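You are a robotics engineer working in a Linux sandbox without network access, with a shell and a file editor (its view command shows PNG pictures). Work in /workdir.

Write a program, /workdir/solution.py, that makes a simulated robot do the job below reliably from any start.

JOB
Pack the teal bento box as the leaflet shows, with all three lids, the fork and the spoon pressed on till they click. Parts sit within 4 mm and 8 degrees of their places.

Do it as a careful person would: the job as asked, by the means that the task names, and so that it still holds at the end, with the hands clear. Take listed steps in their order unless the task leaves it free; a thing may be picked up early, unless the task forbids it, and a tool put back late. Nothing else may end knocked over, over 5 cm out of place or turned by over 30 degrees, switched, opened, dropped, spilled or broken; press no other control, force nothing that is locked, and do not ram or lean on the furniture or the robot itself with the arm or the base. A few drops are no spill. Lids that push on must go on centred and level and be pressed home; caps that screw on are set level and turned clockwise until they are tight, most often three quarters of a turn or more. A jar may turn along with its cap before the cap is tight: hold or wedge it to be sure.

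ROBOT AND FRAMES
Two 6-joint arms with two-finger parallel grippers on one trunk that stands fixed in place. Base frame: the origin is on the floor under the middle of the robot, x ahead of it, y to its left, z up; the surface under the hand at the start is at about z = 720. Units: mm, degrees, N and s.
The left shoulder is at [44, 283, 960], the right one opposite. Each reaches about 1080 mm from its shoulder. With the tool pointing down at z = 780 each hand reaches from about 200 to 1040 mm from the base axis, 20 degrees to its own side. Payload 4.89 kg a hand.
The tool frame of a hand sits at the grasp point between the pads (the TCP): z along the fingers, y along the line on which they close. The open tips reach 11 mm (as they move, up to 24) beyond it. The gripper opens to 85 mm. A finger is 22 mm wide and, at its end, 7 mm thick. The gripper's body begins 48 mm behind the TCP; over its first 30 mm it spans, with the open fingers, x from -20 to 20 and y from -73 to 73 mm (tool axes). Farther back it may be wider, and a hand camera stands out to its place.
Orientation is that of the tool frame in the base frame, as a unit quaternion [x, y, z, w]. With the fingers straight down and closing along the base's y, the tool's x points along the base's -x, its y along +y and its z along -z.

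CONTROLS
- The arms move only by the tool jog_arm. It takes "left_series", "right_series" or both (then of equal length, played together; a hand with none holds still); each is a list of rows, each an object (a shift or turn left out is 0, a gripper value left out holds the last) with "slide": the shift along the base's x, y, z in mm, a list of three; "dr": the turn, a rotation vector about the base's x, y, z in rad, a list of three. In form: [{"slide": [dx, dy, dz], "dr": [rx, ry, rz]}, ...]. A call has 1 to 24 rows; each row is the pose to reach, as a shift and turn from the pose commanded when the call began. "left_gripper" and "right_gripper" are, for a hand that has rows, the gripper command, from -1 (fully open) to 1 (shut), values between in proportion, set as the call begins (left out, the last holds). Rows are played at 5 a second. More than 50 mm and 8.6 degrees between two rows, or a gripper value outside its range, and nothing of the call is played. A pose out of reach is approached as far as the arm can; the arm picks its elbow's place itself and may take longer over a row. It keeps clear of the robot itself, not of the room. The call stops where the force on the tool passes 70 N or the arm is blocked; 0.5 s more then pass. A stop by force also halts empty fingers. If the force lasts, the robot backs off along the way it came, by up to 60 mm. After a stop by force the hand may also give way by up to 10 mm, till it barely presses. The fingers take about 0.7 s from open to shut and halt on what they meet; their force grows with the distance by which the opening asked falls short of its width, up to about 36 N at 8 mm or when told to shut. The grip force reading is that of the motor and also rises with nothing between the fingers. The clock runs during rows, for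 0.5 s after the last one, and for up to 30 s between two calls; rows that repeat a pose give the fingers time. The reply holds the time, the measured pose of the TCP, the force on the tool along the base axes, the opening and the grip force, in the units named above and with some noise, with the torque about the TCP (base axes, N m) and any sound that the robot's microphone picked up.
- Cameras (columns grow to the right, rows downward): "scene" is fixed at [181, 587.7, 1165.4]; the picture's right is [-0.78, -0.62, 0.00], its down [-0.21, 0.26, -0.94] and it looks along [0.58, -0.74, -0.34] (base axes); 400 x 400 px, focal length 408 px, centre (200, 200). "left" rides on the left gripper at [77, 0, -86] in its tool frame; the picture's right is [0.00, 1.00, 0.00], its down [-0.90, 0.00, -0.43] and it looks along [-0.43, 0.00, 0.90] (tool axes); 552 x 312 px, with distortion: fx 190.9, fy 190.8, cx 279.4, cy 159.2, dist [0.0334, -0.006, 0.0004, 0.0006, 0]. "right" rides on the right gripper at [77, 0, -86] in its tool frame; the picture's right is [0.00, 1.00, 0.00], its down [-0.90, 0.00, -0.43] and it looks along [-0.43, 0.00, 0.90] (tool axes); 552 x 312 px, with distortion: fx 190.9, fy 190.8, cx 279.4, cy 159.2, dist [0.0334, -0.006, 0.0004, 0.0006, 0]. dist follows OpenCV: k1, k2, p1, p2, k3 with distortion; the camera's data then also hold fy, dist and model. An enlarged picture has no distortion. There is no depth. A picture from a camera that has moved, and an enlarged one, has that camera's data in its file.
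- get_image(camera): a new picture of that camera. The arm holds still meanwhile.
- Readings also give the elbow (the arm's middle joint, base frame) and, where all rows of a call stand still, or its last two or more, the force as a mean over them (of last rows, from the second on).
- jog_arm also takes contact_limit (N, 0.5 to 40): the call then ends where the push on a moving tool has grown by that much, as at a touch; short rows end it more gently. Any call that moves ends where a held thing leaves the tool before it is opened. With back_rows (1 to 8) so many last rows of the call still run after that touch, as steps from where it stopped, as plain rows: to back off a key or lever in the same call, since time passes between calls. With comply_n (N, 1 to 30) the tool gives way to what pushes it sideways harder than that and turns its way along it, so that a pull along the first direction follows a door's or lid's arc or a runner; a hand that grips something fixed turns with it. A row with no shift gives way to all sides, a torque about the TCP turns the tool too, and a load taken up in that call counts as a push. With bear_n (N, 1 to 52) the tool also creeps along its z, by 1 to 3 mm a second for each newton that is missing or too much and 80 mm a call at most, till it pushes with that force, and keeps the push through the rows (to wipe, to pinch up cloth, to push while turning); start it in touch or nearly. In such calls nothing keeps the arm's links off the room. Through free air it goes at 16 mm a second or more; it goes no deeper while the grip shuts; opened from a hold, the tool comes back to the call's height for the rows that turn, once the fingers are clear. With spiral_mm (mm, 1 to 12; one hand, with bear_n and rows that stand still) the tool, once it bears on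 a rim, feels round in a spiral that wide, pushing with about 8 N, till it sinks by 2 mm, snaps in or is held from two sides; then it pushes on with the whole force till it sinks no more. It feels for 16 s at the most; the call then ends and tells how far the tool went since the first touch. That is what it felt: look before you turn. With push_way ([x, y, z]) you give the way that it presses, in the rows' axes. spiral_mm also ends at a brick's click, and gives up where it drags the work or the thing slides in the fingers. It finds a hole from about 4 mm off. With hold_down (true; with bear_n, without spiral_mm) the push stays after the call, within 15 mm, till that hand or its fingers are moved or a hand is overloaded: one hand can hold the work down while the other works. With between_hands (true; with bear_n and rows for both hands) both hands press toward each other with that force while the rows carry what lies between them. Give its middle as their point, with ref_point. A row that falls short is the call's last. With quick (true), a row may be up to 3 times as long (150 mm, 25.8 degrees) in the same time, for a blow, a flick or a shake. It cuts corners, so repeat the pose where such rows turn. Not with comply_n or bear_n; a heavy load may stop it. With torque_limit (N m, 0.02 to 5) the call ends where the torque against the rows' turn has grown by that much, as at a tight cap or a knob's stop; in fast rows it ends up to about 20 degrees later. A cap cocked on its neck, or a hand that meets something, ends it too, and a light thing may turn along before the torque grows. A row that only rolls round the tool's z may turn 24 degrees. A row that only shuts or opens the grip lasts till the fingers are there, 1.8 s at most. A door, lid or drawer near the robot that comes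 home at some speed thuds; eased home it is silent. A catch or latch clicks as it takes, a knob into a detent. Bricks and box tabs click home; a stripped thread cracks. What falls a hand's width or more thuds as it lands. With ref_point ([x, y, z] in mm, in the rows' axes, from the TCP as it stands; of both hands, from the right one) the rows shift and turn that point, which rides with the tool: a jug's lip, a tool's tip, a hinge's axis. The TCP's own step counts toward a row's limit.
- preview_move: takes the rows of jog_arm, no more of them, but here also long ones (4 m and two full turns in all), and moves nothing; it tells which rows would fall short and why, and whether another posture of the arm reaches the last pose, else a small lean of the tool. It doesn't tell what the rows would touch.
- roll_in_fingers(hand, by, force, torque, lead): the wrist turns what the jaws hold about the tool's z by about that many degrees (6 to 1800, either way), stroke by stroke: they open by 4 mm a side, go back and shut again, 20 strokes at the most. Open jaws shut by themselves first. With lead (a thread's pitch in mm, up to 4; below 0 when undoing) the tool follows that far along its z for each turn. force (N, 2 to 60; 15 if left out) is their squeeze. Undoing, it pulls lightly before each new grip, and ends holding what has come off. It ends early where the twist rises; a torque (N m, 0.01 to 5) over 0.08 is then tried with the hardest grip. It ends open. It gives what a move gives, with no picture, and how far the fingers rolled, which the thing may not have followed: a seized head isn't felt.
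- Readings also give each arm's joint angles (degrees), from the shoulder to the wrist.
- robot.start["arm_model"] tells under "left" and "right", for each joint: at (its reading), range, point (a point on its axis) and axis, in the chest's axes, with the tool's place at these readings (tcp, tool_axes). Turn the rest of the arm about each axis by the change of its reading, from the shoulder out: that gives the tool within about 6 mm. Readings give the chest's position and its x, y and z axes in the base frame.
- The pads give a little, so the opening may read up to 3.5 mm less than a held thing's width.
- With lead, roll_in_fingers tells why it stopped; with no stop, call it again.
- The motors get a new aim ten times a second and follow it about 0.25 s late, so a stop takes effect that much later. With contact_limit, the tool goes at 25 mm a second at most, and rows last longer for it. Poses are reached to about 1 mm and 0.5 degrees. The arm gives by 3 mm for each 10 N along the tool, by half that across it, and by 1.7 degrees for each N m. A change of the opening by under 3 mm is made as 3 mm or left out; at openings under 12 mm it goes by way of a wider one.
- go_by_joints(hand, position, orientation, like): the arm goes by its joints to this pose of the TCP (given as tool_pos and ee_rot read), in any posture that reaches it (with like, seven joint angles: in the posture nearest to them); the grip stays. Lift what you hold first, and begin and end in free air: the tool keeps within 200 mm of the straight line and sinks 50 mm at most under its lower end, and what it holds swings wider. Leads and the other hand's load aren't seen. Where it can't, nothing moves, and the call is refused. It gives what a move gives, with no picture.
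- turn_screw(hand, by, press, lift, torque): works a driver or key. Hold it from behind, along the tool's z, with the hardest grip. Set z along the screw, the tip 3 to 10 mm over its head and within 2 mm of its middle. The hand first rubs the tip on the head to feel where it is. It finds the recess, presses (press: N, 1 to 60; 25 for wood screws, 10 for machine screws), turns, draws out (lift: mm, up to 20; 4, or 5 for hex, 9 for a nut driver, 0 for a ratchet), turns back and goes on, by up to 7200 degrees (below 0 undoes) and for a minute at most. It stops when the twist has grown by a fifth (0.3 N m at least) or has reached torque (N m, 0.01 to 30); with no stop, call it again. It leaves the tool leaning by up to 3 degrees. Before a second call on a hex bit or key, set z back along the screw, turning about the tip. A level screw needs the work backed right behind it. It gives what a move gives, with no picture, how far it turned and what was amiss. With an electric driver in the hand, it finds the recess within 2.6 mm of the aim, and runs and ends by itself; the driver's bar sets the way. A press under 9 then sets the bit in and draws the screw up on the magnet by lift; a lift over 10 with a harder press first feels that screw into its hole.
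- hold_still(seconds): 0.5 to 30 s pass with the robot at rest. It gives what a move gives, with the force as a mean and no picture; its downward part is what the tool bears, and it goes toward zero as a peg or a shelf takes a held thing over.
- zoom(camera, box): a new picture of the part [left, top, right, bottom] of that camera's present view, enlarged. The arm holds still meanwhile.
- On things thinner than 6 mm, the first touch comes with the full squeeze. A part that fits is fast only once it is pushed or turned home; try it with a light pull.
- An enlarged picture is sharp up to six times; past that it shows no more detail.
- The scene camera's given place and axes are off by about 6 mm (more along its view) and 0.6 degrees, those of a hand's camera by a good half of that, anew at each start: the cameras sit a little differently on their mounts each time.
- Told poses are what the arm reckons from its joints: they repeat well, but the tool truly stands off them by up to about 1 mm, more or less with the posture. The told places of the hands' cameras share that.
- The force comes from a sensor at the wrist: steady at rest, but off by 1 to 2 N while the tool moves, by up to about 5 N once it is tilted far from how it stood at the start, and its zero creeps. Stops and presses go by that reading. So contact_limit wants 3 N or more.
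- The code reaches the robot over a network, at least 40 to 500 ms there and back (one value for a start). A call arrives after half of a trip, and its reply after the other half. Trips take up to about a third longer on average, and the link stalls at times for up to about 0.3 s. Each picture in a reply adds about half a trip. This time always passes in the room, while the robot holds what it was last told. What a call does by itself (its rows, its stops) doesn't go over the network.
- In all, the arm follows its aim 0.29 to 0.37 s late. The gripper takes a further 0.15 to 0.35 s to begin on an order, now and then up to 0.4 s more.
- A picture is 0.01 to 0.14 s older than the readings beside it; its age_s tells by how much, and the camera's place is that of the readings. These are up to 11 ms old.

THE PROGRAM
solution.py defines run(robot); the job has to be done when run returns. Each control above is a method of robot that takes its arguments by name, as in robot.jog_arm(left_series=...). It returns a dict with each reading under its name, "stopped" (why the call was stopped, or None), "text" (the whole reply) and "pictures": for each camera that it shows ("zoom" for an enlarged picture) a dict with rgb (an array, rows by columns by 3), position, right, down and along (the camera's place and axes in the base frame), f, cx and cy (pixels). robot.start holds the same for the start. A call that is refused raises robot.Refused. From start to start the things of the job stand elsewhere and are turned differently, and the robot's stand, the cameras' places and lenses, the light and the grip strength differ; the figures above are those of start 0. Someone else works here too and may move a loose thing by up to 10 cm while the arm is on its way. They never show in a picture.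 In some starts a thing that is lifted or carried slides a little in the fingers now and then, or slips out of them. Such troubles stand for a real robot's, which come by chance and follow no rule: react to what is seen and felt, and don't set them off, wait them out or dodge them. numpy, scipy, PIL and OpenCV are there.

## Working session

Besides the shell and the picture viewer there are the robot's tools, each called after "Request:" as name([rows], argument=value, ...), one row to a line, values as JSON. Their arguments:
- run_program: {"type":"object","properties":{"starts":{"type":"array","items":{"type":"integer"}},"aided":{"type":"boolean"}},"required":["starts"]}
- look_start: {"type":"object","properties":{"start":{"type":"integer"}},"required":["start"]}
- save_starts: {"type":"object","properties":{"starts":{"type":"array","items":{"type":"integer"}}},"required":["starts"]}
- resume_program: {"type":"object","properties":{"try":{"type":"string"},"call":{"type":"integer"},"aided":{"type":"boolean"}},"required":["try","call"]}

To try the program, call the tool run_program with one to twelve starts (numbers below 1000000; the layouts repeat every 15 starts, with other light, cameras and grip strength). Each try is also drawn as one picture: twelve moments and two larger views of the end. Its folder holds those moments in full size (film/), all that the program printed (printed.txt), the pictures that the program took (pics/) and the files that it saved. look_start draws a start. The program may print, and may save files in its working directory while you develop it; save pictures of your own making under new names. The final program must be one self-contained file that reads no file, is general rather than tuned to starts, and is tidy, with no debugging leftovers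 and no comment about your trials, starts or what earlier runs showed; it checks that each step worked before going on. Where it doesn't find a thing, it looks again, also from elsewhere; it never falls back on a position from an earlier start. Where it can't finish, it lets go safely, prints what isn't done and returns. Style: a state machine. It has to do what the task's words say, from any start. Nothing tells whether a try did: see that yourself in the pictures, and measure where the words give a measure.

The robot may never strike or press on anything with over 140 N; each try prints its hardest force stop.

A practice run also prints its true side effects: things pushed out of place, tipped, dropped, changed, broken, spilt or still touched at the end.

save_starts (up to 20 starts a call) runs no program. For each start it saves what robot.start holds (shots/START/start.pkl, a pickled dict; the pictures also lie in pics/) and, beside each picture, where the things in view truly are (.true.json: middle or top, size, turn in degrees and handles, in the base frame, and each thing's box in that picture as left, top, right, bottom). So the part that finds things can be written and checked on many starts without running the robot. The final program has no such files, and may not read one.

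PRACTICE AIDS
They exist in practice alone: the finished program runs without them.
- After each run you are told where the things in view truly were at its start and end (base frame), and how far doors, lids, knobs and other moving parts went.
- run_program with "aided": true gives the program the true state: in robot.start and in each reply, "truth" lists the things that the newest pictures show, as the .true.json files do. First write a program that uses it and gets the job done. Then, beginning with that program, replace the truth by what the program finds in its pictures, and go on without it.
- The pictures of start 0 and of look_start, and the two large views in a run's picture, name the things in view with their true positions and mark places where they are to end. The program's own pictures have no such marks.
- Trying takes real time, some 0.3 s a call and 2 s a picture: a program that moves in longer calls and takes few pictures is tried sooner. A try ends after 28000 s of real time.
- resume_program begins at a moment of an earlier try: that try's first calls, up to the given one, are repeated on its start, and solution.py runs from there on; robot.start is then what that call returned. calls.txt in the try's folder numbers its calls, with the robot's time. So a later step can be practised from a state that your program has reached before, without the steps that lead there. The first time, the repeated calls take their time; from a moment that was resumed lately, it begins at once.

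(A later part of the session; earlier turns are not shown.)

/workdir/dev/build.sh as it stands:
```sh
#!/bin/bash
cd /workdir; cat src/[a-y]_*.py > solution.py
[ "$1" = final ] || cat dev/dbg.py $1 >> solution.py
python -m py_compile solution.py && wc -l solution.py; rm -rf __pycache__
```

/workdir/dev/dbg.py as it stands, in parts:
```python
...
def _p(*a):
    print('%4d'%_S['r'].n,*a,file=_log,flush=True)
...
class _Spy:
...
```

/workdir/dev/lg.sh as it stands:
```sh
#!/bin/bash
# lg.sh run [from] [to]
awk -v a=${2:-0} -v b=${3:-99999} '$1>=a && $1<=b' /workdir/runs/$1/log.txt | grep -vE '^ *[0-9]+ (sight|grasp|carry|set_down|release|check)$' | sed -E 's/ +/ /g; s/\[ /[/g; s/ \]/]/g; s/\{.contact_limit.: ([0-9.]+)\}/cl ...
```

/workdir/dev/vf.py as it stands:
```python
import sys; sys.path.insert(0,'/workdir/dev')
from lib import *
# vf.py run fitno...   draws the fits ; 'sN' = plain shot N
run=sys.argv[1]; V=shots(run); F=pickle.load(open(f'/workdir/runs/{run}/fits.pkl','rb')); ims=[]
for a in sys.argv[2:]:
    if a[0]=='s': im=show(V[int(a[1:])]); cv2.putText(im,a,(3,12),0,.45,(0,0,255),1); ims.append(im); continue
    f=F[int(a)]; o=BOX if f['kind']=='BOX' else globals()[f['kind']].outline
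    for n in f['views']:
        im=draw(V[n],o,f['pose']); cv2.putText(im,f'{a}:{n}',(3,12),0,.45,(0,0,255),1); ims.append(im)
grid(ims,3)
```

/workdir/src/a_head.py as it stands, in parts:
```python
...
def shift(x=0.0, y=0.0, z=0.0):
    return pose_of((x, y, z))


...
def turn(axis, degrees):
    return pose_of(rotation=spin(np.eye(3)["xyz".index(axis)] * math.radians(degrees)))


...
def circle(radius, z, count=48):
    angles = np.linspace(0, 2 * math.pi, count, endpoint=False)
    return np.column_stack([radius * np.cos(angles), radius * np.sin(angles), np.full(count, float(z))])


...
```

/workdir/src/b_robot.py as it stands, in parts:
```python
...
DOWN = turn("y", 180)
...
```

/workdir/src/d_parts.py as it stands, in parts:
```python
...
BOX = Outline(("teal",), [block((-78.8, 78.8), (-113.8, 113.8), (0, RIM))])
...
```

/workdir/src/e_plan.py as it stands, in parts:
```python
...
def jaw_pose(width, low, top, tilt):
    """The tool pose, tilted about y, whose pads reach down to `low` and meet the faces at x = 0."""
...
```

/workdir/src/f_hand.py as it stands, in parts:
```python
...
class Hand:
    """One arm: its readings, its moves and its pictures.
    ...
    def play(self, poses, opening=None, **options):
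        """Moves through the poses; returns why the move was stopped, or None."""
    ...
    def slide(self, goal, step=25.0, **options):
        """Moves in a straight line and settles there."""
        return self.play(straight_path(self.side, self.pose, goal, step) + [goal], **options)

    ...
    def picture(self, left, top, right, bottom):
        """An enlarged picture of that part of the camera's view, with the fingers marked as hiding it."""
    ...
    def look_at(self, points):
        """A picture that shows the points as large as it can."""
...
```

```bash
cd /workdir; for s in 16 17 18 19 21; do echo "## $s"; W=190 dev/lg.sh 020_start$s 48 1000 | grep -E '=====|judged|examined|!!|found|undone|left the|heard' | awk '$1<400' | sed -E 's/ -> choose//; s/===== //' | cut -c1-125 | grep -vE 'judged .*True' ; done
```

```text
## 16
 48 found [('big li', 901, -455, 747), ('ice pa', 674, -225, 741), ('pot li', 745, 190, 735), ('pot li', 651, 42, 733), ('spo
 49 right divider try 1 L cost 6.8 w 3 room 12.7 tilt 25 24 [867.4 229.8 747.6]
 69 left divider try 1 L cost 3.7 w 3 room 14.0 tilt 18 16 [869.6 266.1 747.5]
 90 pepper pot try 1 R cost 8.6 w 47 room 14.0 tilt 27 24 [937. 45.7 745.2]
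 109 tofu pot try 1 L cost 11.0 w 47 room 14.0 tilt 19 24 [988.3 175.3 735.1]
 113 tofu pot try 2 L cost 11.1 staged w 47 room 14.0 tilt 16 32 [986. 176.6 740.2]
 127 judged tofu pot [123.1 -4. 0.] False
 129 tofu pot try 3 R cost 4.8 w 47 room 14.0 tilt 0 0 [727.1 -296.5 743.4]
 143 pepper pot's lid try 1 R cost 9.1 w 53.6 room 14.0 tilt 0 0 [650.8 42.1 733.]
 161 judged pot lid [0.2 2. 0.] False -> press
 164 r cl35 [885.9 -204.9 789.] F [-2.3 0.5 2.6] w 0.0 19.1 heard: snap | row 22 : 
 169 tofu pot's lid try 1 R cost 10.0 w 53.6 room 14.0 tilt 8 8 [744.7 190.1 735.2]
 189 judged pot lid [0.1 1.7 0.] False -> press
 192 r cl35 [810.7 -204.8 789.1] F [0.1 -0.3 2.] w 0.0 19.4 heard: snap | row 21 : 
 197 carrot cup try 1 R cost 5.6 w 47.5 room 14.0 tilt 1 0 [665.3 217.2 750.9]
 216 broccoli cup try 1 L cost 9.4 w 47.5 room 14.0 tilt 12 8 [864.4 157.1 746.2]
 235 back wrap try 1 R cost 4.4 w 42 room 14.0 tilt 9 8 [652.2 -99.3 741.4]
 254 front wrap try 1 L cost 4.2 w 42 room 14.0 tilt 4 0 [823.2 81.9 741.9]
 273 back wrap's pick try 1 R cost 16.0 staged w 12.7 room 14.0 tilt 2 0 [769.4 101.7 735.4]
 291 judged pick [181.5 -19.3 90.] False
 292 back wrap's pick try 2 L cost 11.4 w 12.7 room 14.0 tilt 56 34 [718.7 17.6 735.5]
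 308 front wrap's pick try 1 L cost 16.3 staged w 12.7 room 7.9 tilt 2 0 [836.2 36.3 735.4]
 326 judged pick [116.5 -19.3 90.] False
 326 front wrap's pick try 2 L cost 11.5 w 12.7 room 14.0 tilt 56 34 [719.6 17.5 735.5]
 352 undone ['pepper pot', 'tofu pot', "pepper pot's lid"]
 360 examined pepper pot survey [884.1 -204.9 747.4] lean 0 TRUE pepper spread pot [886.0, -205.0, 747.0] 0 -21.0
 378 found [('pot li', 886, -205, 760), ('pot li', 812, -205, 760), ('pepper', 763, -106, 759), ('tofu p', 1009, -57, 792)]
 387 !! ValueError('cannot convert float NaN to integer')
## 17
 66 left divider try 1 L cost 2.7 w 3 room 14.0 tilt 8 0 [822.3 367. 750.4]
 86 pepper pot try 1 L cost 6.5 w 47 room 14.0 tilt 13 16 [909.1 160.5 742.6]
 104 tofu pot try 1 L cost 4.7 w 47 room 14.0 tilt 1 0 [714.7 245.5 742.7]
 123 pepper pot's lid try 1 R cost 8.0 w 53.6 room 14.0 tilt 7 0 [608.7 108.2 733.4]
 142 judged pot lid [0.4 1.8 0.] False -> press
 145 r cl35 [835.2 -105. 789.1] F [-0.6 0. 6.] w 0.0 30.1 heard: snap | row 20 : 
 151 tofu pot's lid try 1 L cost 7.2 w 53.6 room 13.6 tilt 6 0 [915.1 251.5 733.5]
 169 judged pot lid [0.5 1.5 0.] False -> press
 172 l cl35 [761.1 -104.7 788.6] F [-0.7 1.1 4.4] w 0.0 29.7 heard: snap | row 22 : 
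 177 carrot cup try 1 L cost 6.5 w 47.5 room 14.0 tilt 7 8 [797.9 165.4 747.4]
 195 broccoli cup try 1 L cost 6.0 w 47.5 room 14.0 tilt 3 0 [836.7 238.3 746.6]
 213 back wrap try 1 L cost 4.1 w 42 room 14.0 tilt 1 0 [611.8 296.8 740.]
 221 l [705.7 188.5 820.4] F [0.3 -0.3 0.5] w 35.7 0.0 row 10 : the held thing left the tool
 221 !! Blocked('row 10 (left hand): the held thing left the tool; the commanded pose is now the measured one')
 241 found [('wrap', 665, 233, 740)]
 250 examined wrap judge [665.3 234.9 741.6] lean 0 TRUE pinwheel wrap [665.0, 235.0, 742.0] 0 -4.0
 250 judged wrap [254.1 -4. 0.] False
 250 back wrap try 3 L cost 4.0 w 42 room 14.0 tilt 0 0 [665.3 234.9 741.6]
 266 front wrap try 1 R cost 4.1 w 42 room 14.0 tilt 1 0 [705.1 128.9 741.]
 273 r [706.5 127.8 760.7] F [0.5 -0.1 0.2] w 36.0 3.3 row 4 : the held thing left the tool
 286 back wrap's pick try 1 L cost 16.0 staged w 12.7 room 14.0 tilt 7 8 [707.2 319.2 734.2]
 304 judged pick [152.4 -19.3 90.] False
 304 back wrap's pick try 2 L cost 11.4 w 12.7 room 14.0 tilt 56 34 [717.2 143.1 735.2]
 320 front wrap's pick try 1 R cost 17.5 staged w 35 room 5.6 tilt 8 2 [776.9 -164.3 736.5]
 338 judged pick [117.1 -19.4 90.] False
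 340 front wrap's pick try 2 L cost 11.4 w 12.7 room 14.0 tilt 56 34 [669.2 118.6 735.2]
 364 examined pick judge [760.8 45.3 754.4] lean 0 TRUE red food pick [761.0, 45.0, 755.0] 0 106.0
 372 undone ['pepper pot', 'tofu pot', "pepper pot's lid"]
 382 examined pepper pot survey [834.1 -105.3 747.3] lean 0 TRUE pepper spread pot [835.0, -104.0, 747.0] 0 -60.0
## 18
 66 left divider try 1 L cost 2.7 w 3 room 14.0 tilt 8 0 [822.7 316.3 750.6]
 86 pepper pot try 1 L cost 7.7 w 47 room 14.0 tilt 16 16 [879.2 114.1 742.4]
 104 tofu pot try 1 L cost 9.3 w 47 room 14.0 tilt 14 16 [938.9 201. 735.8]
 108 tofu pot try 2 L cost 10.4 w 47 room 11.4 tilt 12 24 [935.2 203.5 740.3]
 125 pepper pot's lid try 1 R cost 7.9 w 53.6 room 14.0 tilt 4 0 [616. 93.2 733.2]
 143 judged pot lid [0.7 2.3 0.] False -> press
 146 r cl35 [833.5 -154.5 789.6] F [-2.5 -0.3 4.2] w 0.0 17.5 heard: snap | row 20 : 
 151 tofu pot's lid try 1 R cost 8.6 w 53.6 room 14.0 tilt 17 0 [585. -44.8 731.5]
 169 judged pot lid [0.7 2. 0.] False -> press
 172 r cl35 [759.4 -154. 789.4] F [0.8 1.2 3.7] w 0.0 16.8 heard: snap | row 20 : 
 177 carrot cup try 1 R cost 6.3 w 47.5 room 14.0 tilt 9 8 [652.8 278.8 751.7]
 195 judged carrot cup [0.7 1.7 0.] False
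 195 carrot cup try 2 R cost 8.5 w 47.5 room 3.8 tilt 0 0 [832.6 -79.4 753.]
 210 broccoli cup try 1 L cost 5.5 w 47.5 room 14.0 tilt 3 0 [793. 228.6 747.2]
 218 l [790.4 229. 786.3] F [0.2 0.3 0.] w 42.4 2.2 row 1 : the held thing left the tool
 218 !! Blocked('row 1 (left hand): the held thing left the tool; the commanded pose is now the measured one')
 232 back wrap try 1 R cost 3.9 w 42 room 14.0 tilt 2 0 [708.3 134.1 741.5]
 250 front wrap try 1 R cost 4.0 w 42 room 14.0 tilt 3 0 [580. 254.1 734.1]
 268 back wrap's pick try 1 R cost 12.2 w 12.7 room 14.0 tilt 55 34 [817.5 120.9 734.8]
 287 front wrap's pick try 1 R cost 16.0 staged w 12.7 room 13.5 tilt 1 0 [789.9 61. 735.8]
 291 front wrap's pick try 2 R cost 16.0 staged w 12.7 room 13.8 tilt 0 1 [788. 61.4 735.6]
 305 judged pick [107. -19.3 90.] False
 306 front wrap's pick try 3 L cost 11.4 w 12.7 room 14.0 tilt 56 34 [715.8 91.6 735.6]
 315 !! Blocked('the pick met something on its way down')
 321 !! Blocked('the pick met something on its way down')
 328 !! Blocked('the pick did not enter its seat')
 349 examined pick judge [762.1 -5.9 756.7] lean 0 TRUE red food pick [762.0, -6.0, 755.0] 0 74.0
 349 judged pick [2.8 1.7 0.] False -> press
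 365 examined pick judge [762.1 -6.1 756.5] lean 0 TRUE red food pick [762.0, -6.0, 755.0] 0 75.0
 375 undone ['pepper pot', 'tofu pot', "pepper pot's lid"]
 383 examined pepper pot survey [833.5 -154.6 747.4] lean 0 TRUE pepper spread pot [835.0, -155.0, 747.0] 0 -137.0
## 19
 48 right divider try 1 L cost 3.7 w 3 room 12.5 tilt 16 16 [869.3 331.3 747.5]
 68 left divider try 1 L cost 2.8 w 3 room 14.0 tilt 9 8 [870.7 367.6 749.8]
 88 pepper pot try 1 L cost 8.4 w 47 room 14.0 tilt 22 24 [944.7 221.1 742.8]
 106 tofu pot try 1 L cost 6.6 w 47 room 14.0 tilt 9 8 [742.3 290.4 742.6]
 125 pepper pot's lid try 1 R cost 7.9 w 53.6 room 14.0 tilt 2 0 [663. 113.1 733.1]
 143 judged pot lid [0.3 1.8 0.] False -> press
 146 r cl35 [885.2 -105.2 789.2] F [2.2 -1. 3.6] w 0.0 29.9 heard: snap | row 22 : 
 152 tofu pot's lid try 1 L cost 9.4 w 53.6 room 14.0 tilt 9 8 [732.1 365.9 733.1]
 170 judged pot lid [0.8 1.6 0.] False -> press
 173 l cl35 [815.8 -105.6 791.1] F [-3.3 0.4 3.9] w 0.0 29.9 heard: snap | row 23 : 
 178 carrot cup try 1 L cost 7.5 w 47.5 room 14.0 tilt 15 16 [847.9 165.9 748.1]
 196 broccoli cup try 1 L cost 5.3 w 47.5 room 14.0 tilt 1 0 [861.3 251. 747.3]
 214 back wrap try 1 L cost 4.7 w 42 room 14.0 tilt 9 8 [777.6 142.2 742.1]
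 232 front wrap try 1 L cost 3.9 w 42 room 14.0 tilt 1 0 [652.8 269.6 742.7]
 239 l [651.4 268.4 761.1] F [-0.9 -0.2 0.9] w 36.9 3.1 row 4 : the held thing left the tool
 252 back wrap's pick try 1 R cost 16.0 staged w 12.7 room 14.0 tilt 8 8 [646.9 -156.2 734.9]
 270 judged pick [192.3 -19.3 90.] False
 271 back wrap's pick try 2 L cost 11.4 w 12.7 room 14.0 tilt 56 34 [706.8 118.5 735.6]
 286 front wrap's pick try 1 L cost 17.3 staged w 35 room 8.1 tilt 1 0 [728.7 54.3 735.6]
 304 judged pick [117.4 -19.4 90.] False
 304 front wrap's pick try 2 L cost 11.4 w 12.7 room 14.0 tilt 56 34 [718.3 118.7 735.6]
 327 undone ['pepper pot', 'tofu pot', "pepper pot's lid"]
 337 examined pepper pot survey [883.6 -106. 747.4] lean 0 TRUE pepper spread pot [885.0, -105.0, 747.0] 0 -35.0
 355 found [('pot li', 811, -105, 760), ('pot li', 885, -104, 760), ('pepper', 803, 42, 774), ('tofu p', 901, 44, 762)]
 363 examined pepper pot survey [803.4 42.4 773.7] lean 0 TRUE red food pick [810.0, 46.0, 755.0] 0 107.0
 382 found [('pot li', 885, -105, 760), ('pot li', 811, -106, 760), ('pepper', 873, 56, 762), ('tofu p', 809, 64, 762)]
 393 examined pepper pot survey [873.5 56.2 761.7] lean 0 TRUE red food pick [885.0, 46.0, 755.0] 0 -43.0
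## 21
 49 found [('big li', 925, -519, 747), ('ice pa', 747, -270, 737), ('pot li', 678, -22, 730), ('pot li', 998, 40, 733), ('spo
 49 right divider try 1 R cost 13.0 w 3 room 12.3 tilt 32 32 [916.6 181.6 746.1]
 71 left divider try 1 L cost 8.8 w 3 room 14.0 tilt 31 32 [918. 218.8 749.4]
 93 pepper pot try 1 R cost 5.2 w 47 room 14.0 tilt 1 0 [817.2 -3. 742.8]
 111 tofu pot try 1 R cost 4.8 w 47 room 14.0 tilt 2 0 [672.6 141.8 735.3]
 129 pepper pot's lid try 1 R cost 11.4 w 53.6 room 14.0 tilt 5 8 [677.8 -22.2 729.8]
 148 judged pot lid [0.1 2. 0.] False -> press
 151 r cl35 [943.5 -255.6 791.] F [1. 2.2 4.9] w 0.0 33.7 heard: snap | row 22 : 
 157 tofu pot's lid try 1 L cost 12.7 staged w 53.6 room 14.0 tilt 33 32 [997. 41. 732.8]
 175 judged pot lid [270.5 -26. 0.] False
 176 tofu pot's lid try 2 R cost 7.3 w 53.6 room 14.0 tilt 0 0 [825.4 13. 734.2]
 190 judged pot lid [0.7 2.2 0.] False -> press
 193 r cl35 [863.2 -255.2 789.5] F [1. 0.1 4.9] w 0.0 34.0 heard: snap | row 20 : 
 198 carrot cup try 1 R cost 6.7 w 47.5 room 14.0 tilt 9 8 [762.5 193.5 751.2]
 216 broccoli cup try 1 R cost 8.9 w 47.5 room 14.0 tilt 15 16 [882. 76.2 746.7]
 235 back wrap try 1 R cost 5.7 w 42 room 14.0 tilt 17 16 [702.2 -137.7 740.9]
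 253 front wrap try 1 R cost 4.9 w 42 room 14.0 tilt 10 8 [892.7 -11.2 742.3]
 260 r [892. -11.7 762.7] F [0.7 0. 0.7] w 36.9 1.1 row 4 : the held thing left the tool
 273 judged wrap [2.2 -2.8 10.3] False
 273 front wrap try 2 R cost 8.2 w 42 room 4.5 tilt 7 8 [859.9 -103.1 743.4]
 277 r [862.2 -102.2 822.5] F [1. 0.4 0.2] w 35.7 1.1 row 3 : the held thing left the tool
 277 !! Blocked('row 3 (right hand): the held thing left the tool; the commanded pose is now the measured one')
 291 judged wrap [1. -3.4 8.9] False
 291 front wrap try 3 R cost 6.9 w 42 room 4.9 tilt 4 8 [861.9 -105.3 742.8]
 295 r [862.5 -103.6 825.5] F [0.6 0.6 0.4] w 36.1 1.2 row 3 : the held thing left the tool
 295 !! Blocked('row 3 (right hand): the held thing left the tool; the commanded pose is now the measured one')
 308 judged wrap [3.4 -3.4 9.7] False
 308 front wrap try 4 R cost 6.6 w 42 room 5.4 tilt 5 8 [862.9 -107.9 742.8]
 322 judged wrap [3.1 0. 0.] False
 322 front wrap try 5 R cost 7.7 w 42 room 3.5 tilt 0 0 [859.3 -107.7 746.2]
 336 back wrap's pick try 1 R cost 11.5 w 12.7 room 14.0 tilt 55 34 [752.7 103.7 736.7]
 356 judged pick [1.5 0.2 5.7] False -> press
 364 judged pick [1.9 0.6 6.5] False -> press
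 372 front wrap's pick try 1 R cost 17.2 staged w 35 room 5.7 tilt 8 2 [919.2 -321.7 736.2]
 376 front wrap's pick try 2 R cost 17.7 staged w 35 room 6.9 tilt 16 1 [919. -319.8 735.8]
 390 judged pick [178.5 -19.3 90.] False
 391 front wrap's pick try 3 L cost 11.5 w 12.7 room 14.0 tilt 56 34 [718.6 5.6 735.4]
```

```bash
cd /workdir; W=200 dev/lg.sh 020_start21 253 336 | grep -v 'left at'; W=200 dev/lg.sh 020_start18 210 232;  W=200 dev/lg.sh 020_start17 213 224
```

```text
 253 fit#172 measure [69, 70] m *85 85 85 84 85 68 sh 1.00 [935. -105.2 734.9] lean 0.0 d [0.2 0.5 0.1] rot [0.2 0. 0.]
 253 judged wrap [0.3 1.4 0.] True -> choose
 253 ===== front wrap try 1 R cost 4.9 w 42 room 14.0 tilt 10 8 [892.7 -11.2 742.3]
 257 fit#183 measure [71, 72] m 95 95 95 96 94 *97 sh 1.00 [893.6 -11.7 729.5] lean 0.0 d [0.5 -0.8 -0.1] rot [-1.4 1.8 -1.5]
 259 r cl6 [892.1 -11.8 763.1] F [0.8 0.5 1.1] w 61.2 0.0 
 260 r [892. -11.7 762.7] F [0.7 0. 0.7] w 36.9 1.1 row 4 : the held thing left the tool
 261 r [892. -11.7 762.8] F [0.7 0.1 0.8] w 36.5 1.2 
 264 fit#184 measure_held [73] m *100 96 100 100 100 sh 0.60 [860.8 -104.1 789.5] lean 0.3 d [-0.4 0.5 0.1] rot [-0. -0. 0.]
 266 r cl6 [862.4 -106.9 774.8] F [0.7 0.4 0.5] w 36.5 1.1 
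 267 r cl5 [861.7 -106.6 767.1] F [0.9 0.6 0.1] w 36.5 0.8 
 268 r [861.8 -106.7 767.1] F [0.6 0.7 0.6] w 51.3 0.1 
 269 r [861.8 -106.8 812.] F [0.7 0.9 0.] w 51.3 0.1 
 273 fit#191 measure [74, 75] m 59 66 *67 67 48 53 sh 0.64 [857.7 -102.6 730.8] lean 10.3 d [-2.8 2.2 -3.] rot [2.3 10.1 0.9]
 273 judged wrap [2.2 -2.8 10.3] False -> choose
 273 ===== front wrap try 2 R cost 8.2 w 42 room 4.5 tilt 7 8 [859.9 -103.1 743.4]
 275 r cl6 [862.2 -102. 763.1] F [0.5 0.6 0.8] w 51.3 0.0 
 276 r [862.2 -101.9 764.] F [1. 0.6 2.5] w 36.1 1.5 
 277 r [862.2 -102.2 822.5] F [1. 0.4 0.2] w 35.7 1.1 row 3 : the held thing left the tool
 277 !! Blocked('row 3 (right hand): the held thing left the tool; the commanded pose is now the measured one')
 277 recover
 279 -> carry wrap
 282 fit#197 measure_held [76] m 22 65 *80 81 81 sh 0.62 [858.9 -103.6 786.9] lean 2.4 d [-1.7 1.5 -2.7] rot [2.1 1.7 0.2]
 284 r cl6 [863.3 -107.2 777.5] F [0.9 0.7 0.3] w 35.7 0.8 
 285 r cl5 [863.3 -107. 769.6] F [0.8 0.3 0.8] w 35.7 1.2 
 286 r [863.3 -107. 769.8] F [0.8 0.5 1.1] w 51.7 0.0 
 287 r [863.5 -107.1 814.4] F [1. 0.8 0.6] w 51.7 0.0 
 291 fit#201 measure [77, 78] m 57 *69 64 53 60 47 sh 0.68 [862. -107.2 730.2] lean 8.9 d [1.2 -2. -3.1] rot [-8.6 -0.7 0.6]
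 291 judged wrap [1. -3.4 8.9] False -> choose
 291 ===== front wrap try 3 R cost 6.9 w 42 room 4.9 tilt 4 8 [861.9 -105.3 742.8]
 293 r cl6 [862.7 -103.7 763.3] F [1.1 0.5 0.9] w 52.4 0.0 
 294 r [862.8 -103.6 763.6] F [1. 0.7 2.] w 36.1 1.7 
 295 r [862.5 -103.6 825.5] F [0.6 0.6 0.4] w 36.1 1.2 row 3 : the held thing left the tool
 295 !! Blocked('row 3 (right hand): the held thing left the tool; the commanded pose is now the measured one')
 295 recover
 297 -> carry wrap
 299 fit#207 measure_held [79] m 1 *81 79 80 79 sh 0.66 [858.1 -102. 784.] lean 0.2 d [-2.7 3.5 -5.4] rot [0. -0. 0.]
 301 r cl6 [864.5 -110.1 780.3] F [0.1 0.7 1.4] w 35.7 1.2 
 302 r cl5 [864.8 -110.2 772.5] F [0.4 0.6 2.] w 36.1 2.4 
 303 r [864.6 -110.2 772.4] F [0.4 0.7 0.9] w 50.2 0.0 
 304 r [864.5 -110.2 817.1] F [0.5 0.4 0.6] w 50.2 0.0 
 308 fit#213 measure [80, 81] m 56 70 *72 71 62 61 sh 0.67 [862.7 -110. 730.3] lean 9.7 d [1.8 -4.9 -3.3] rot [-9.8 1. 0.2]
 308 judged wrap [3.4 -3.4 9.7] False -> choose
 308 ===== front wrap try 4 R cost 6.6 w 42 room 5.4 tilt 5 8 [862.9 -107.9 742.8]
 310 r cl6 [861.8 -105.9 762.6] F [0.5 0.5 1.3] w 52.8 0.2 
 311 r [861.7 -105.7 763.9] F [-0.2 0.8 3.7] w 36.5 4.3 
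 313 fit#219 measure_held [82] m 0 92 *95 100 100 sh 0.45 [864.5 -101.3 788.3] lean 0.1 d [3.3 4. 0.2] rot [-0.3 0. -0.]
 315 r cl6 [856.1 -110.3 776.1] F [0.7 -0.1 0.9] w 36.5 3.8 
 316 r cl5 [856.6 -111. 767.3] F [1.3 1.4 1.7] w 36.5 4.2 
 317 r [856.1 -111.3 766.8] F [0.7 0. 0.5] w 46.7 0.2 
 318 r [856.1 -111.1 811.4] F [0.9 0.3 0.3] w 46.7 0.1 
 322 fit#227 measure [83, 84] m 85 67 79 86 85 *84 sh 0.66 [859.3 -107.7 733.5] lean 0.0 d [-2.1 -2.6 -0.2] rot [-0.3 0.1 4.6]
 322 judged wrap [3.1 0. 0.] False -> choose
 322 ===== front wrap try 5 R cost 7.7 w 42 room 3.5 tilt 0 0 [859.3 -107.7 746.2]
 324 r cl6 [859.6 -107.8 765.2] F [0.7 0.9 0.8] w 50.9 0.1 
 325 r [859.6 -107.5 765.8] F [0.6 0.8 1.7] w 35.0 1.9 
 327 fit#228 measure_held [85] m *89 89 89 89 90 sh 0.57 [860.3 -105.1 788.5] lean 0.1 d [0.1 0.1 0.] rot [0. -0. 0.]
 329 r cl6 [861.1 -104.8 773.9] F [0.4 0.8 0.5] w 35.0 1.4 
 330 r cl5 [861.7 -105.6 766.3] F [0.7 0.6 0.4] w 35.0 1.7 
 331 r [861.7 -105.6 766.4] F [0.6 0.9 0.8] w 52.1 0.1 
 332 r [861.2 -105.7 810.5] F [0.3 0.5 -0.2] w 52.1 0.0 
 336 fit#238 measure [86, 87] m 53 63 60 58 57 *58 sh 0.66 [860.3 -105.2 733.5] lean 0.0 d [-1.5 0.3 -0.5] rot [-0. -0.1 11.4]
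 336 judged wrap [0.6 0. 0.] True -> choose
 336 ===== back wrap's pick try 1 R cost 11.5 w 12.7 room 14.0 tilt 55 34 [752.7 103.7 736.7]
 210 ===== broccoli cup try 1 L cost 5.5 w 47.5 room 14.0 tilt 3 0 [793. 228.6 747.2]
 214 fit#149 measure [61, 62] m 93 96 96 95 94 *94 sh 1.00 [789.9 229.3 729.3] lean 0.0 d [-2.8 1.6 0.1] rot [2.7 -1. -4.3]
 216 l cl6 [790.4 230.1 762.8] F [0.3 0.5 0.6] w 66.4 0.1 
 217 l [789.3 229. 764.6] F [-0.3 0.6 3.9] w 38.8 17.4 
 218 l [790.4 229. 786.3] F [0.2 0.3 0.] w 42.4 2.2 row 1 : the held thing left the tool
 218 !! Blocked('row 1 (left hand): the held thing left the tool; the commanded pose is now the measured one')
 218 recover
 220 -> carry broccoli cup
 222 fit#150 measure_held [63] m *95 98 98 98 98 sh 0.51 [760.2 -80.5 789.1] lean 0.2 d [0.6 -0.6 0.1] rot [0. 0. -0.]
 224 l cl6 [759.3 -78.5 776.8] F [0.1 0.5 0.] w 42.4 2.5 
 225 l cl5 [759.3 -79. 768.2] F [-0.1 0.2 0.1] w 42.4 2.8 
 226 l [759.3 -79. 768.2] F [0.3 0.4 0.5] w 54.7 0.2 
 227 l [759.6 -79.1 813.2] F [0.6 0.6 0.2] w 54.7 0.0 
 227 left at [0.1 0.1 -0.3] rot [0.1 0.1 -0.2]
 231 fit#160 measure [64, 65] m 84 87 87 85 85 *85 sh 0.72 [760.1 -79.7 733.3] lean 0.0 d [0. -0. 0.3] rot [-0.1 -0.1 -5.6]
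 231 judged broccoli cup [0.1 0. 0.] True -> choose
 232 ===== back wrap try 1 R cost 3.9 w 42 room 14.0 tilt 2 0 [708.3 134.1 741.5]
 213 fit#149 measure [61, 62] m 85 87 86 88 85 *85 sh 0.71 [760.9 -29.8 732.9] lean 0.0 d [0.5 -0.1 -0.2] rot [-0.1 -0.2 -2.5]
 213 judged broccoli cup [0.9 0. 0.] True -> choose
 213 ===== back wrap try 1 L cost 4.1 w 42 room 14.0 tilt 1 0 [611.8 296.8 740.]
 217 fit#155 measure [63, 64] m 95 95 95 95 94 *95 sh 1.00 [610.5 295.3 728.9] lean 0.0 d [-1.1 -1.6 1.6] rot [-0.5 -0.9 2.5]
 219 l cl6 [610.7 294.8 760.6] F [0.4 0.1 0.5] w 61.6 0.1 
 220 l [610.7 294.8 760.8] F [0.1 -0.1 1.1] w 36.4 2.5 
 221 l [705.7 188.5 820.4] F [0.3 -0.3 0.5] w 35.7 0.0 row 10 : the held thing left the tool
 221 !! Blocked('row 10 (left hand): the held thing left the tool; the commanded pose is now the measured one')
 221 recover
 224 -> survey wrap
 224 survey
```

```bash
cd /workdir; W=200 dev/lg.sh 020_start21 390 600 | grep -v 'left at' | grep -v 'fit#' | cut -c1-150; ls runs/020_start21 runs/020_start21/film; grep -n -i -E "broke|dent|crack|crush" -r runs/020_start21/*.txt | head
```

```text
 390 judged pick [178.5 -19.3 90.] False -> choose
 391 ===== front wrap's pick try 3 L cost 11.5 w 12.7 room 14.0 tilt 56 34 [718.6 5.6 735.4]
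 394 l cl6 [734.6 22.2 752.4] F [1.7 1.6 0.9] w 31.9 0.1 
 395 l [734.7 22.2 752.3] F [1.3 1.2 0.8] w 12.5 40.0 
 399 l cl6 [841.8 -104.2 802.3] F [0.4 -0.8 1.2] w 12.5 39.9 
 400 l cl5 [842.6 -105.1 785.9] F [0. -0.8 0.7] w 12.5 40.0 
 401 l [842.5 -105. 785.8] F [0.5 -0.4 0.6] w 30.0 0.1 
 402 l [842.7 -104.9 831.3] F [0.3 -0.6 0.4] w 30.0 0.0 
 406 judged pick [1.2 0. 0.] True -> choose
 406 inspect
 416 undone ['pepper pot', 'tofu pot', "pepper pot's lid"]
 416 examine
 424 examined pepper pot survey [935.1 -255.5 747.6] lean 0 TRUE pepper spread pot [936.0, -255.0, 747.0] 0 165.0
 424 survey
 443 cpu 4s
 443 found [('pot li', 935, -254, 760), ('pot li', 862, -254, 760), ('pepper', 827, -155, 740), ('tofu p', 1059, -25, 819)]
 443 examine
 453 cpu 7s
 453 examined pepper pot survey [828. -156.2 740.5] lean 0 TRUE tofu spread pot [862.0, -255.0, 747.0] 0 137.0
 453 survey
 472 cpu 4s
 472 found [('pot li', 935, -254, 760), ('pot li', 862, -254, 760), ('pepper', 949, -115, 763), ('tofu p', 1059, -49, 819)]
 472 examine
 482 cpu 7s
 482 examined pepper pot survey [949.9 -115.9 763.4] lean 0 TRUE red food pick [934.0, -105.0, 755.0] 0 105.0
 482 survey
 501 cpu 4s
 501 found [('pot li', 935, -254, 760), ('pot li', 862, -254, 760), ('pepper', 855, -105, 789), ('tofu p', 1065, -121, 819)]
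 501 examine
 511 cpu 7s
 511 examined pepper pot survey [855.9 -106.1 789.] lean 0 TRUE red food pick [859.0, -105.0, 755.0] 0 46.0
 511 survey
 530 cpu 4s
 530 found [('pot li', 935, -254, 760), ('pot li', 862, -254, 760), ('pepper', 873, -101, 774), ('tofu p', 937, -87, 763)]
 530 examine
 540 cpu 7s
 540 examined pepper pot survey [873.9 -102. 774.] lean 0 TRUE red food pick [859.0, -105.0, 755.0] 0 46.0
 540 survey
 559 cpu 4s
 559 found [('pot li', 935, -254, 760), ('pot li', 862, -254, 760), ('pepper', 881, -111, 740), ('tofu p', 1059, -27, 819)]
runs/020_start21:
calls.txt
film
film.png
fits.pkl
log.txt
pics
printed.txt
searches.pkl
shots.pkl
solution.py

runs/020_start21/film:
00_0s.png
01_45s.png
02_86s.png
03_135s.png
04_194s.png
05_272s.png
06_379s.png
07_522s.png
08_717s.png
09_840s.png
10_991s.png
11_1104s.png
```

```bash
cd /workdir; python dev/vf.py 020_start21 191 201 213 238 s105
```

```text
(no output)
```

View /tmp/m.png

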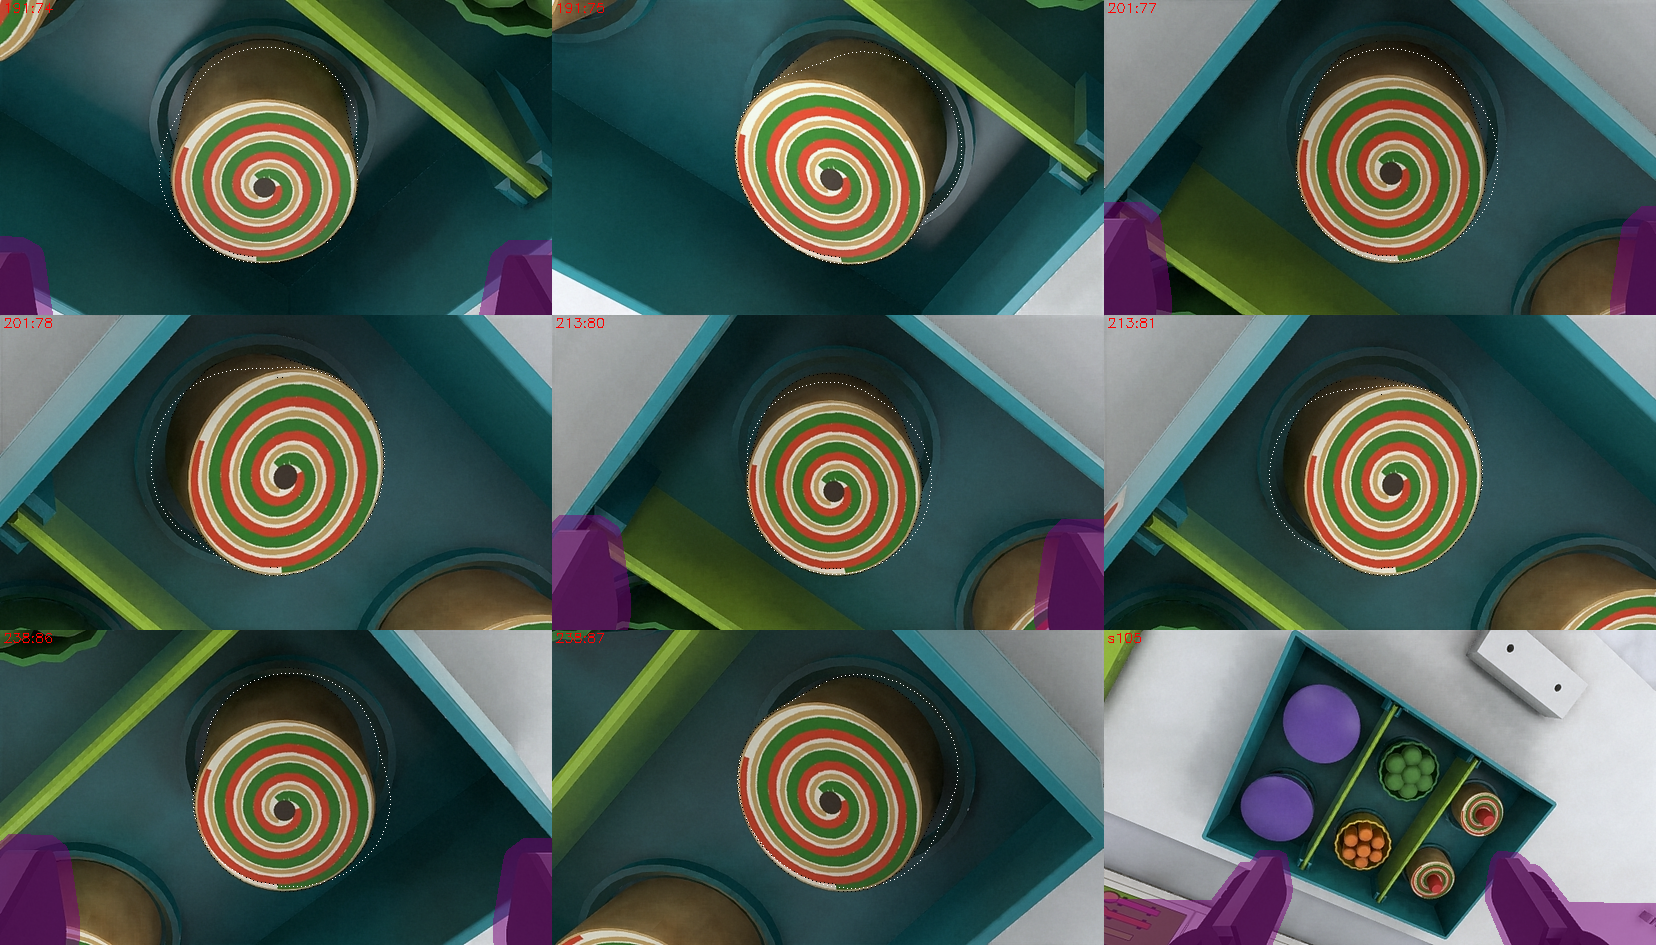

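```bash
cd /workdir
cat > dev/x_grip.py <<'E'
def run(robot):
    import os
    np.set_printoptions(precision=1,suppress=True,linewidth=200)
    _S['r']=r=_Spy(robot); n=int(os.getcwd().split('start')[-1])
    H={s:Hand(r,nm) for s,nm in((1,'left'),(-1,'right'))}
    for h in H.values(): h.slide(shift(430,450*h.side,1030)@DOWN,40,opening=85)
    h=H[1]; h.slide(shift(640,100,1080)@DOWN,40); h.picture(5,5,547,309)
    W=[t for t in r.last['truth'] if 'wrap' in t['name']]
    schemes=[(35.5,),(44.5,41,37.5),(45,38),(38,),(43,39.5,36),(46,42.5,39)]
    for i,w in enumerate(W[:2]):
        sc=schemes[(2*(n//15)+i)%6]; c=np.array(w['centre'])
        tool=shift(c[0],c[1],c[2]-12.7)@turn('z',0)@jaw_pose(42,10,25,0)
        h.slide(shift(z=90)@tool,40,opening=58); h.slide(tool)
        _p('WRAP',c,sc)
        for k in range(6):
            out=[]
            for o in sc:
                st=h.play([h.pose]*4,o); out.append('%.1f/%.1f%s'%(h.width,h.squeeze,'L'*bool(st)))
            h.play([h.pose]*2); out.append('rest %.1f/%.1f'%(h.width,h.squeeze)); _p('  ',*out)
            h.play([h.pose]*2,58)
        h.slide(shift(z=90)@tool,40); h.look_at(c+circle(30,0))
    _pk.dump(_shots,open('shots.pkl','wb'))
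E
dev/build.sh dev/x_grip.py
```

```text
1993 solution.py
```

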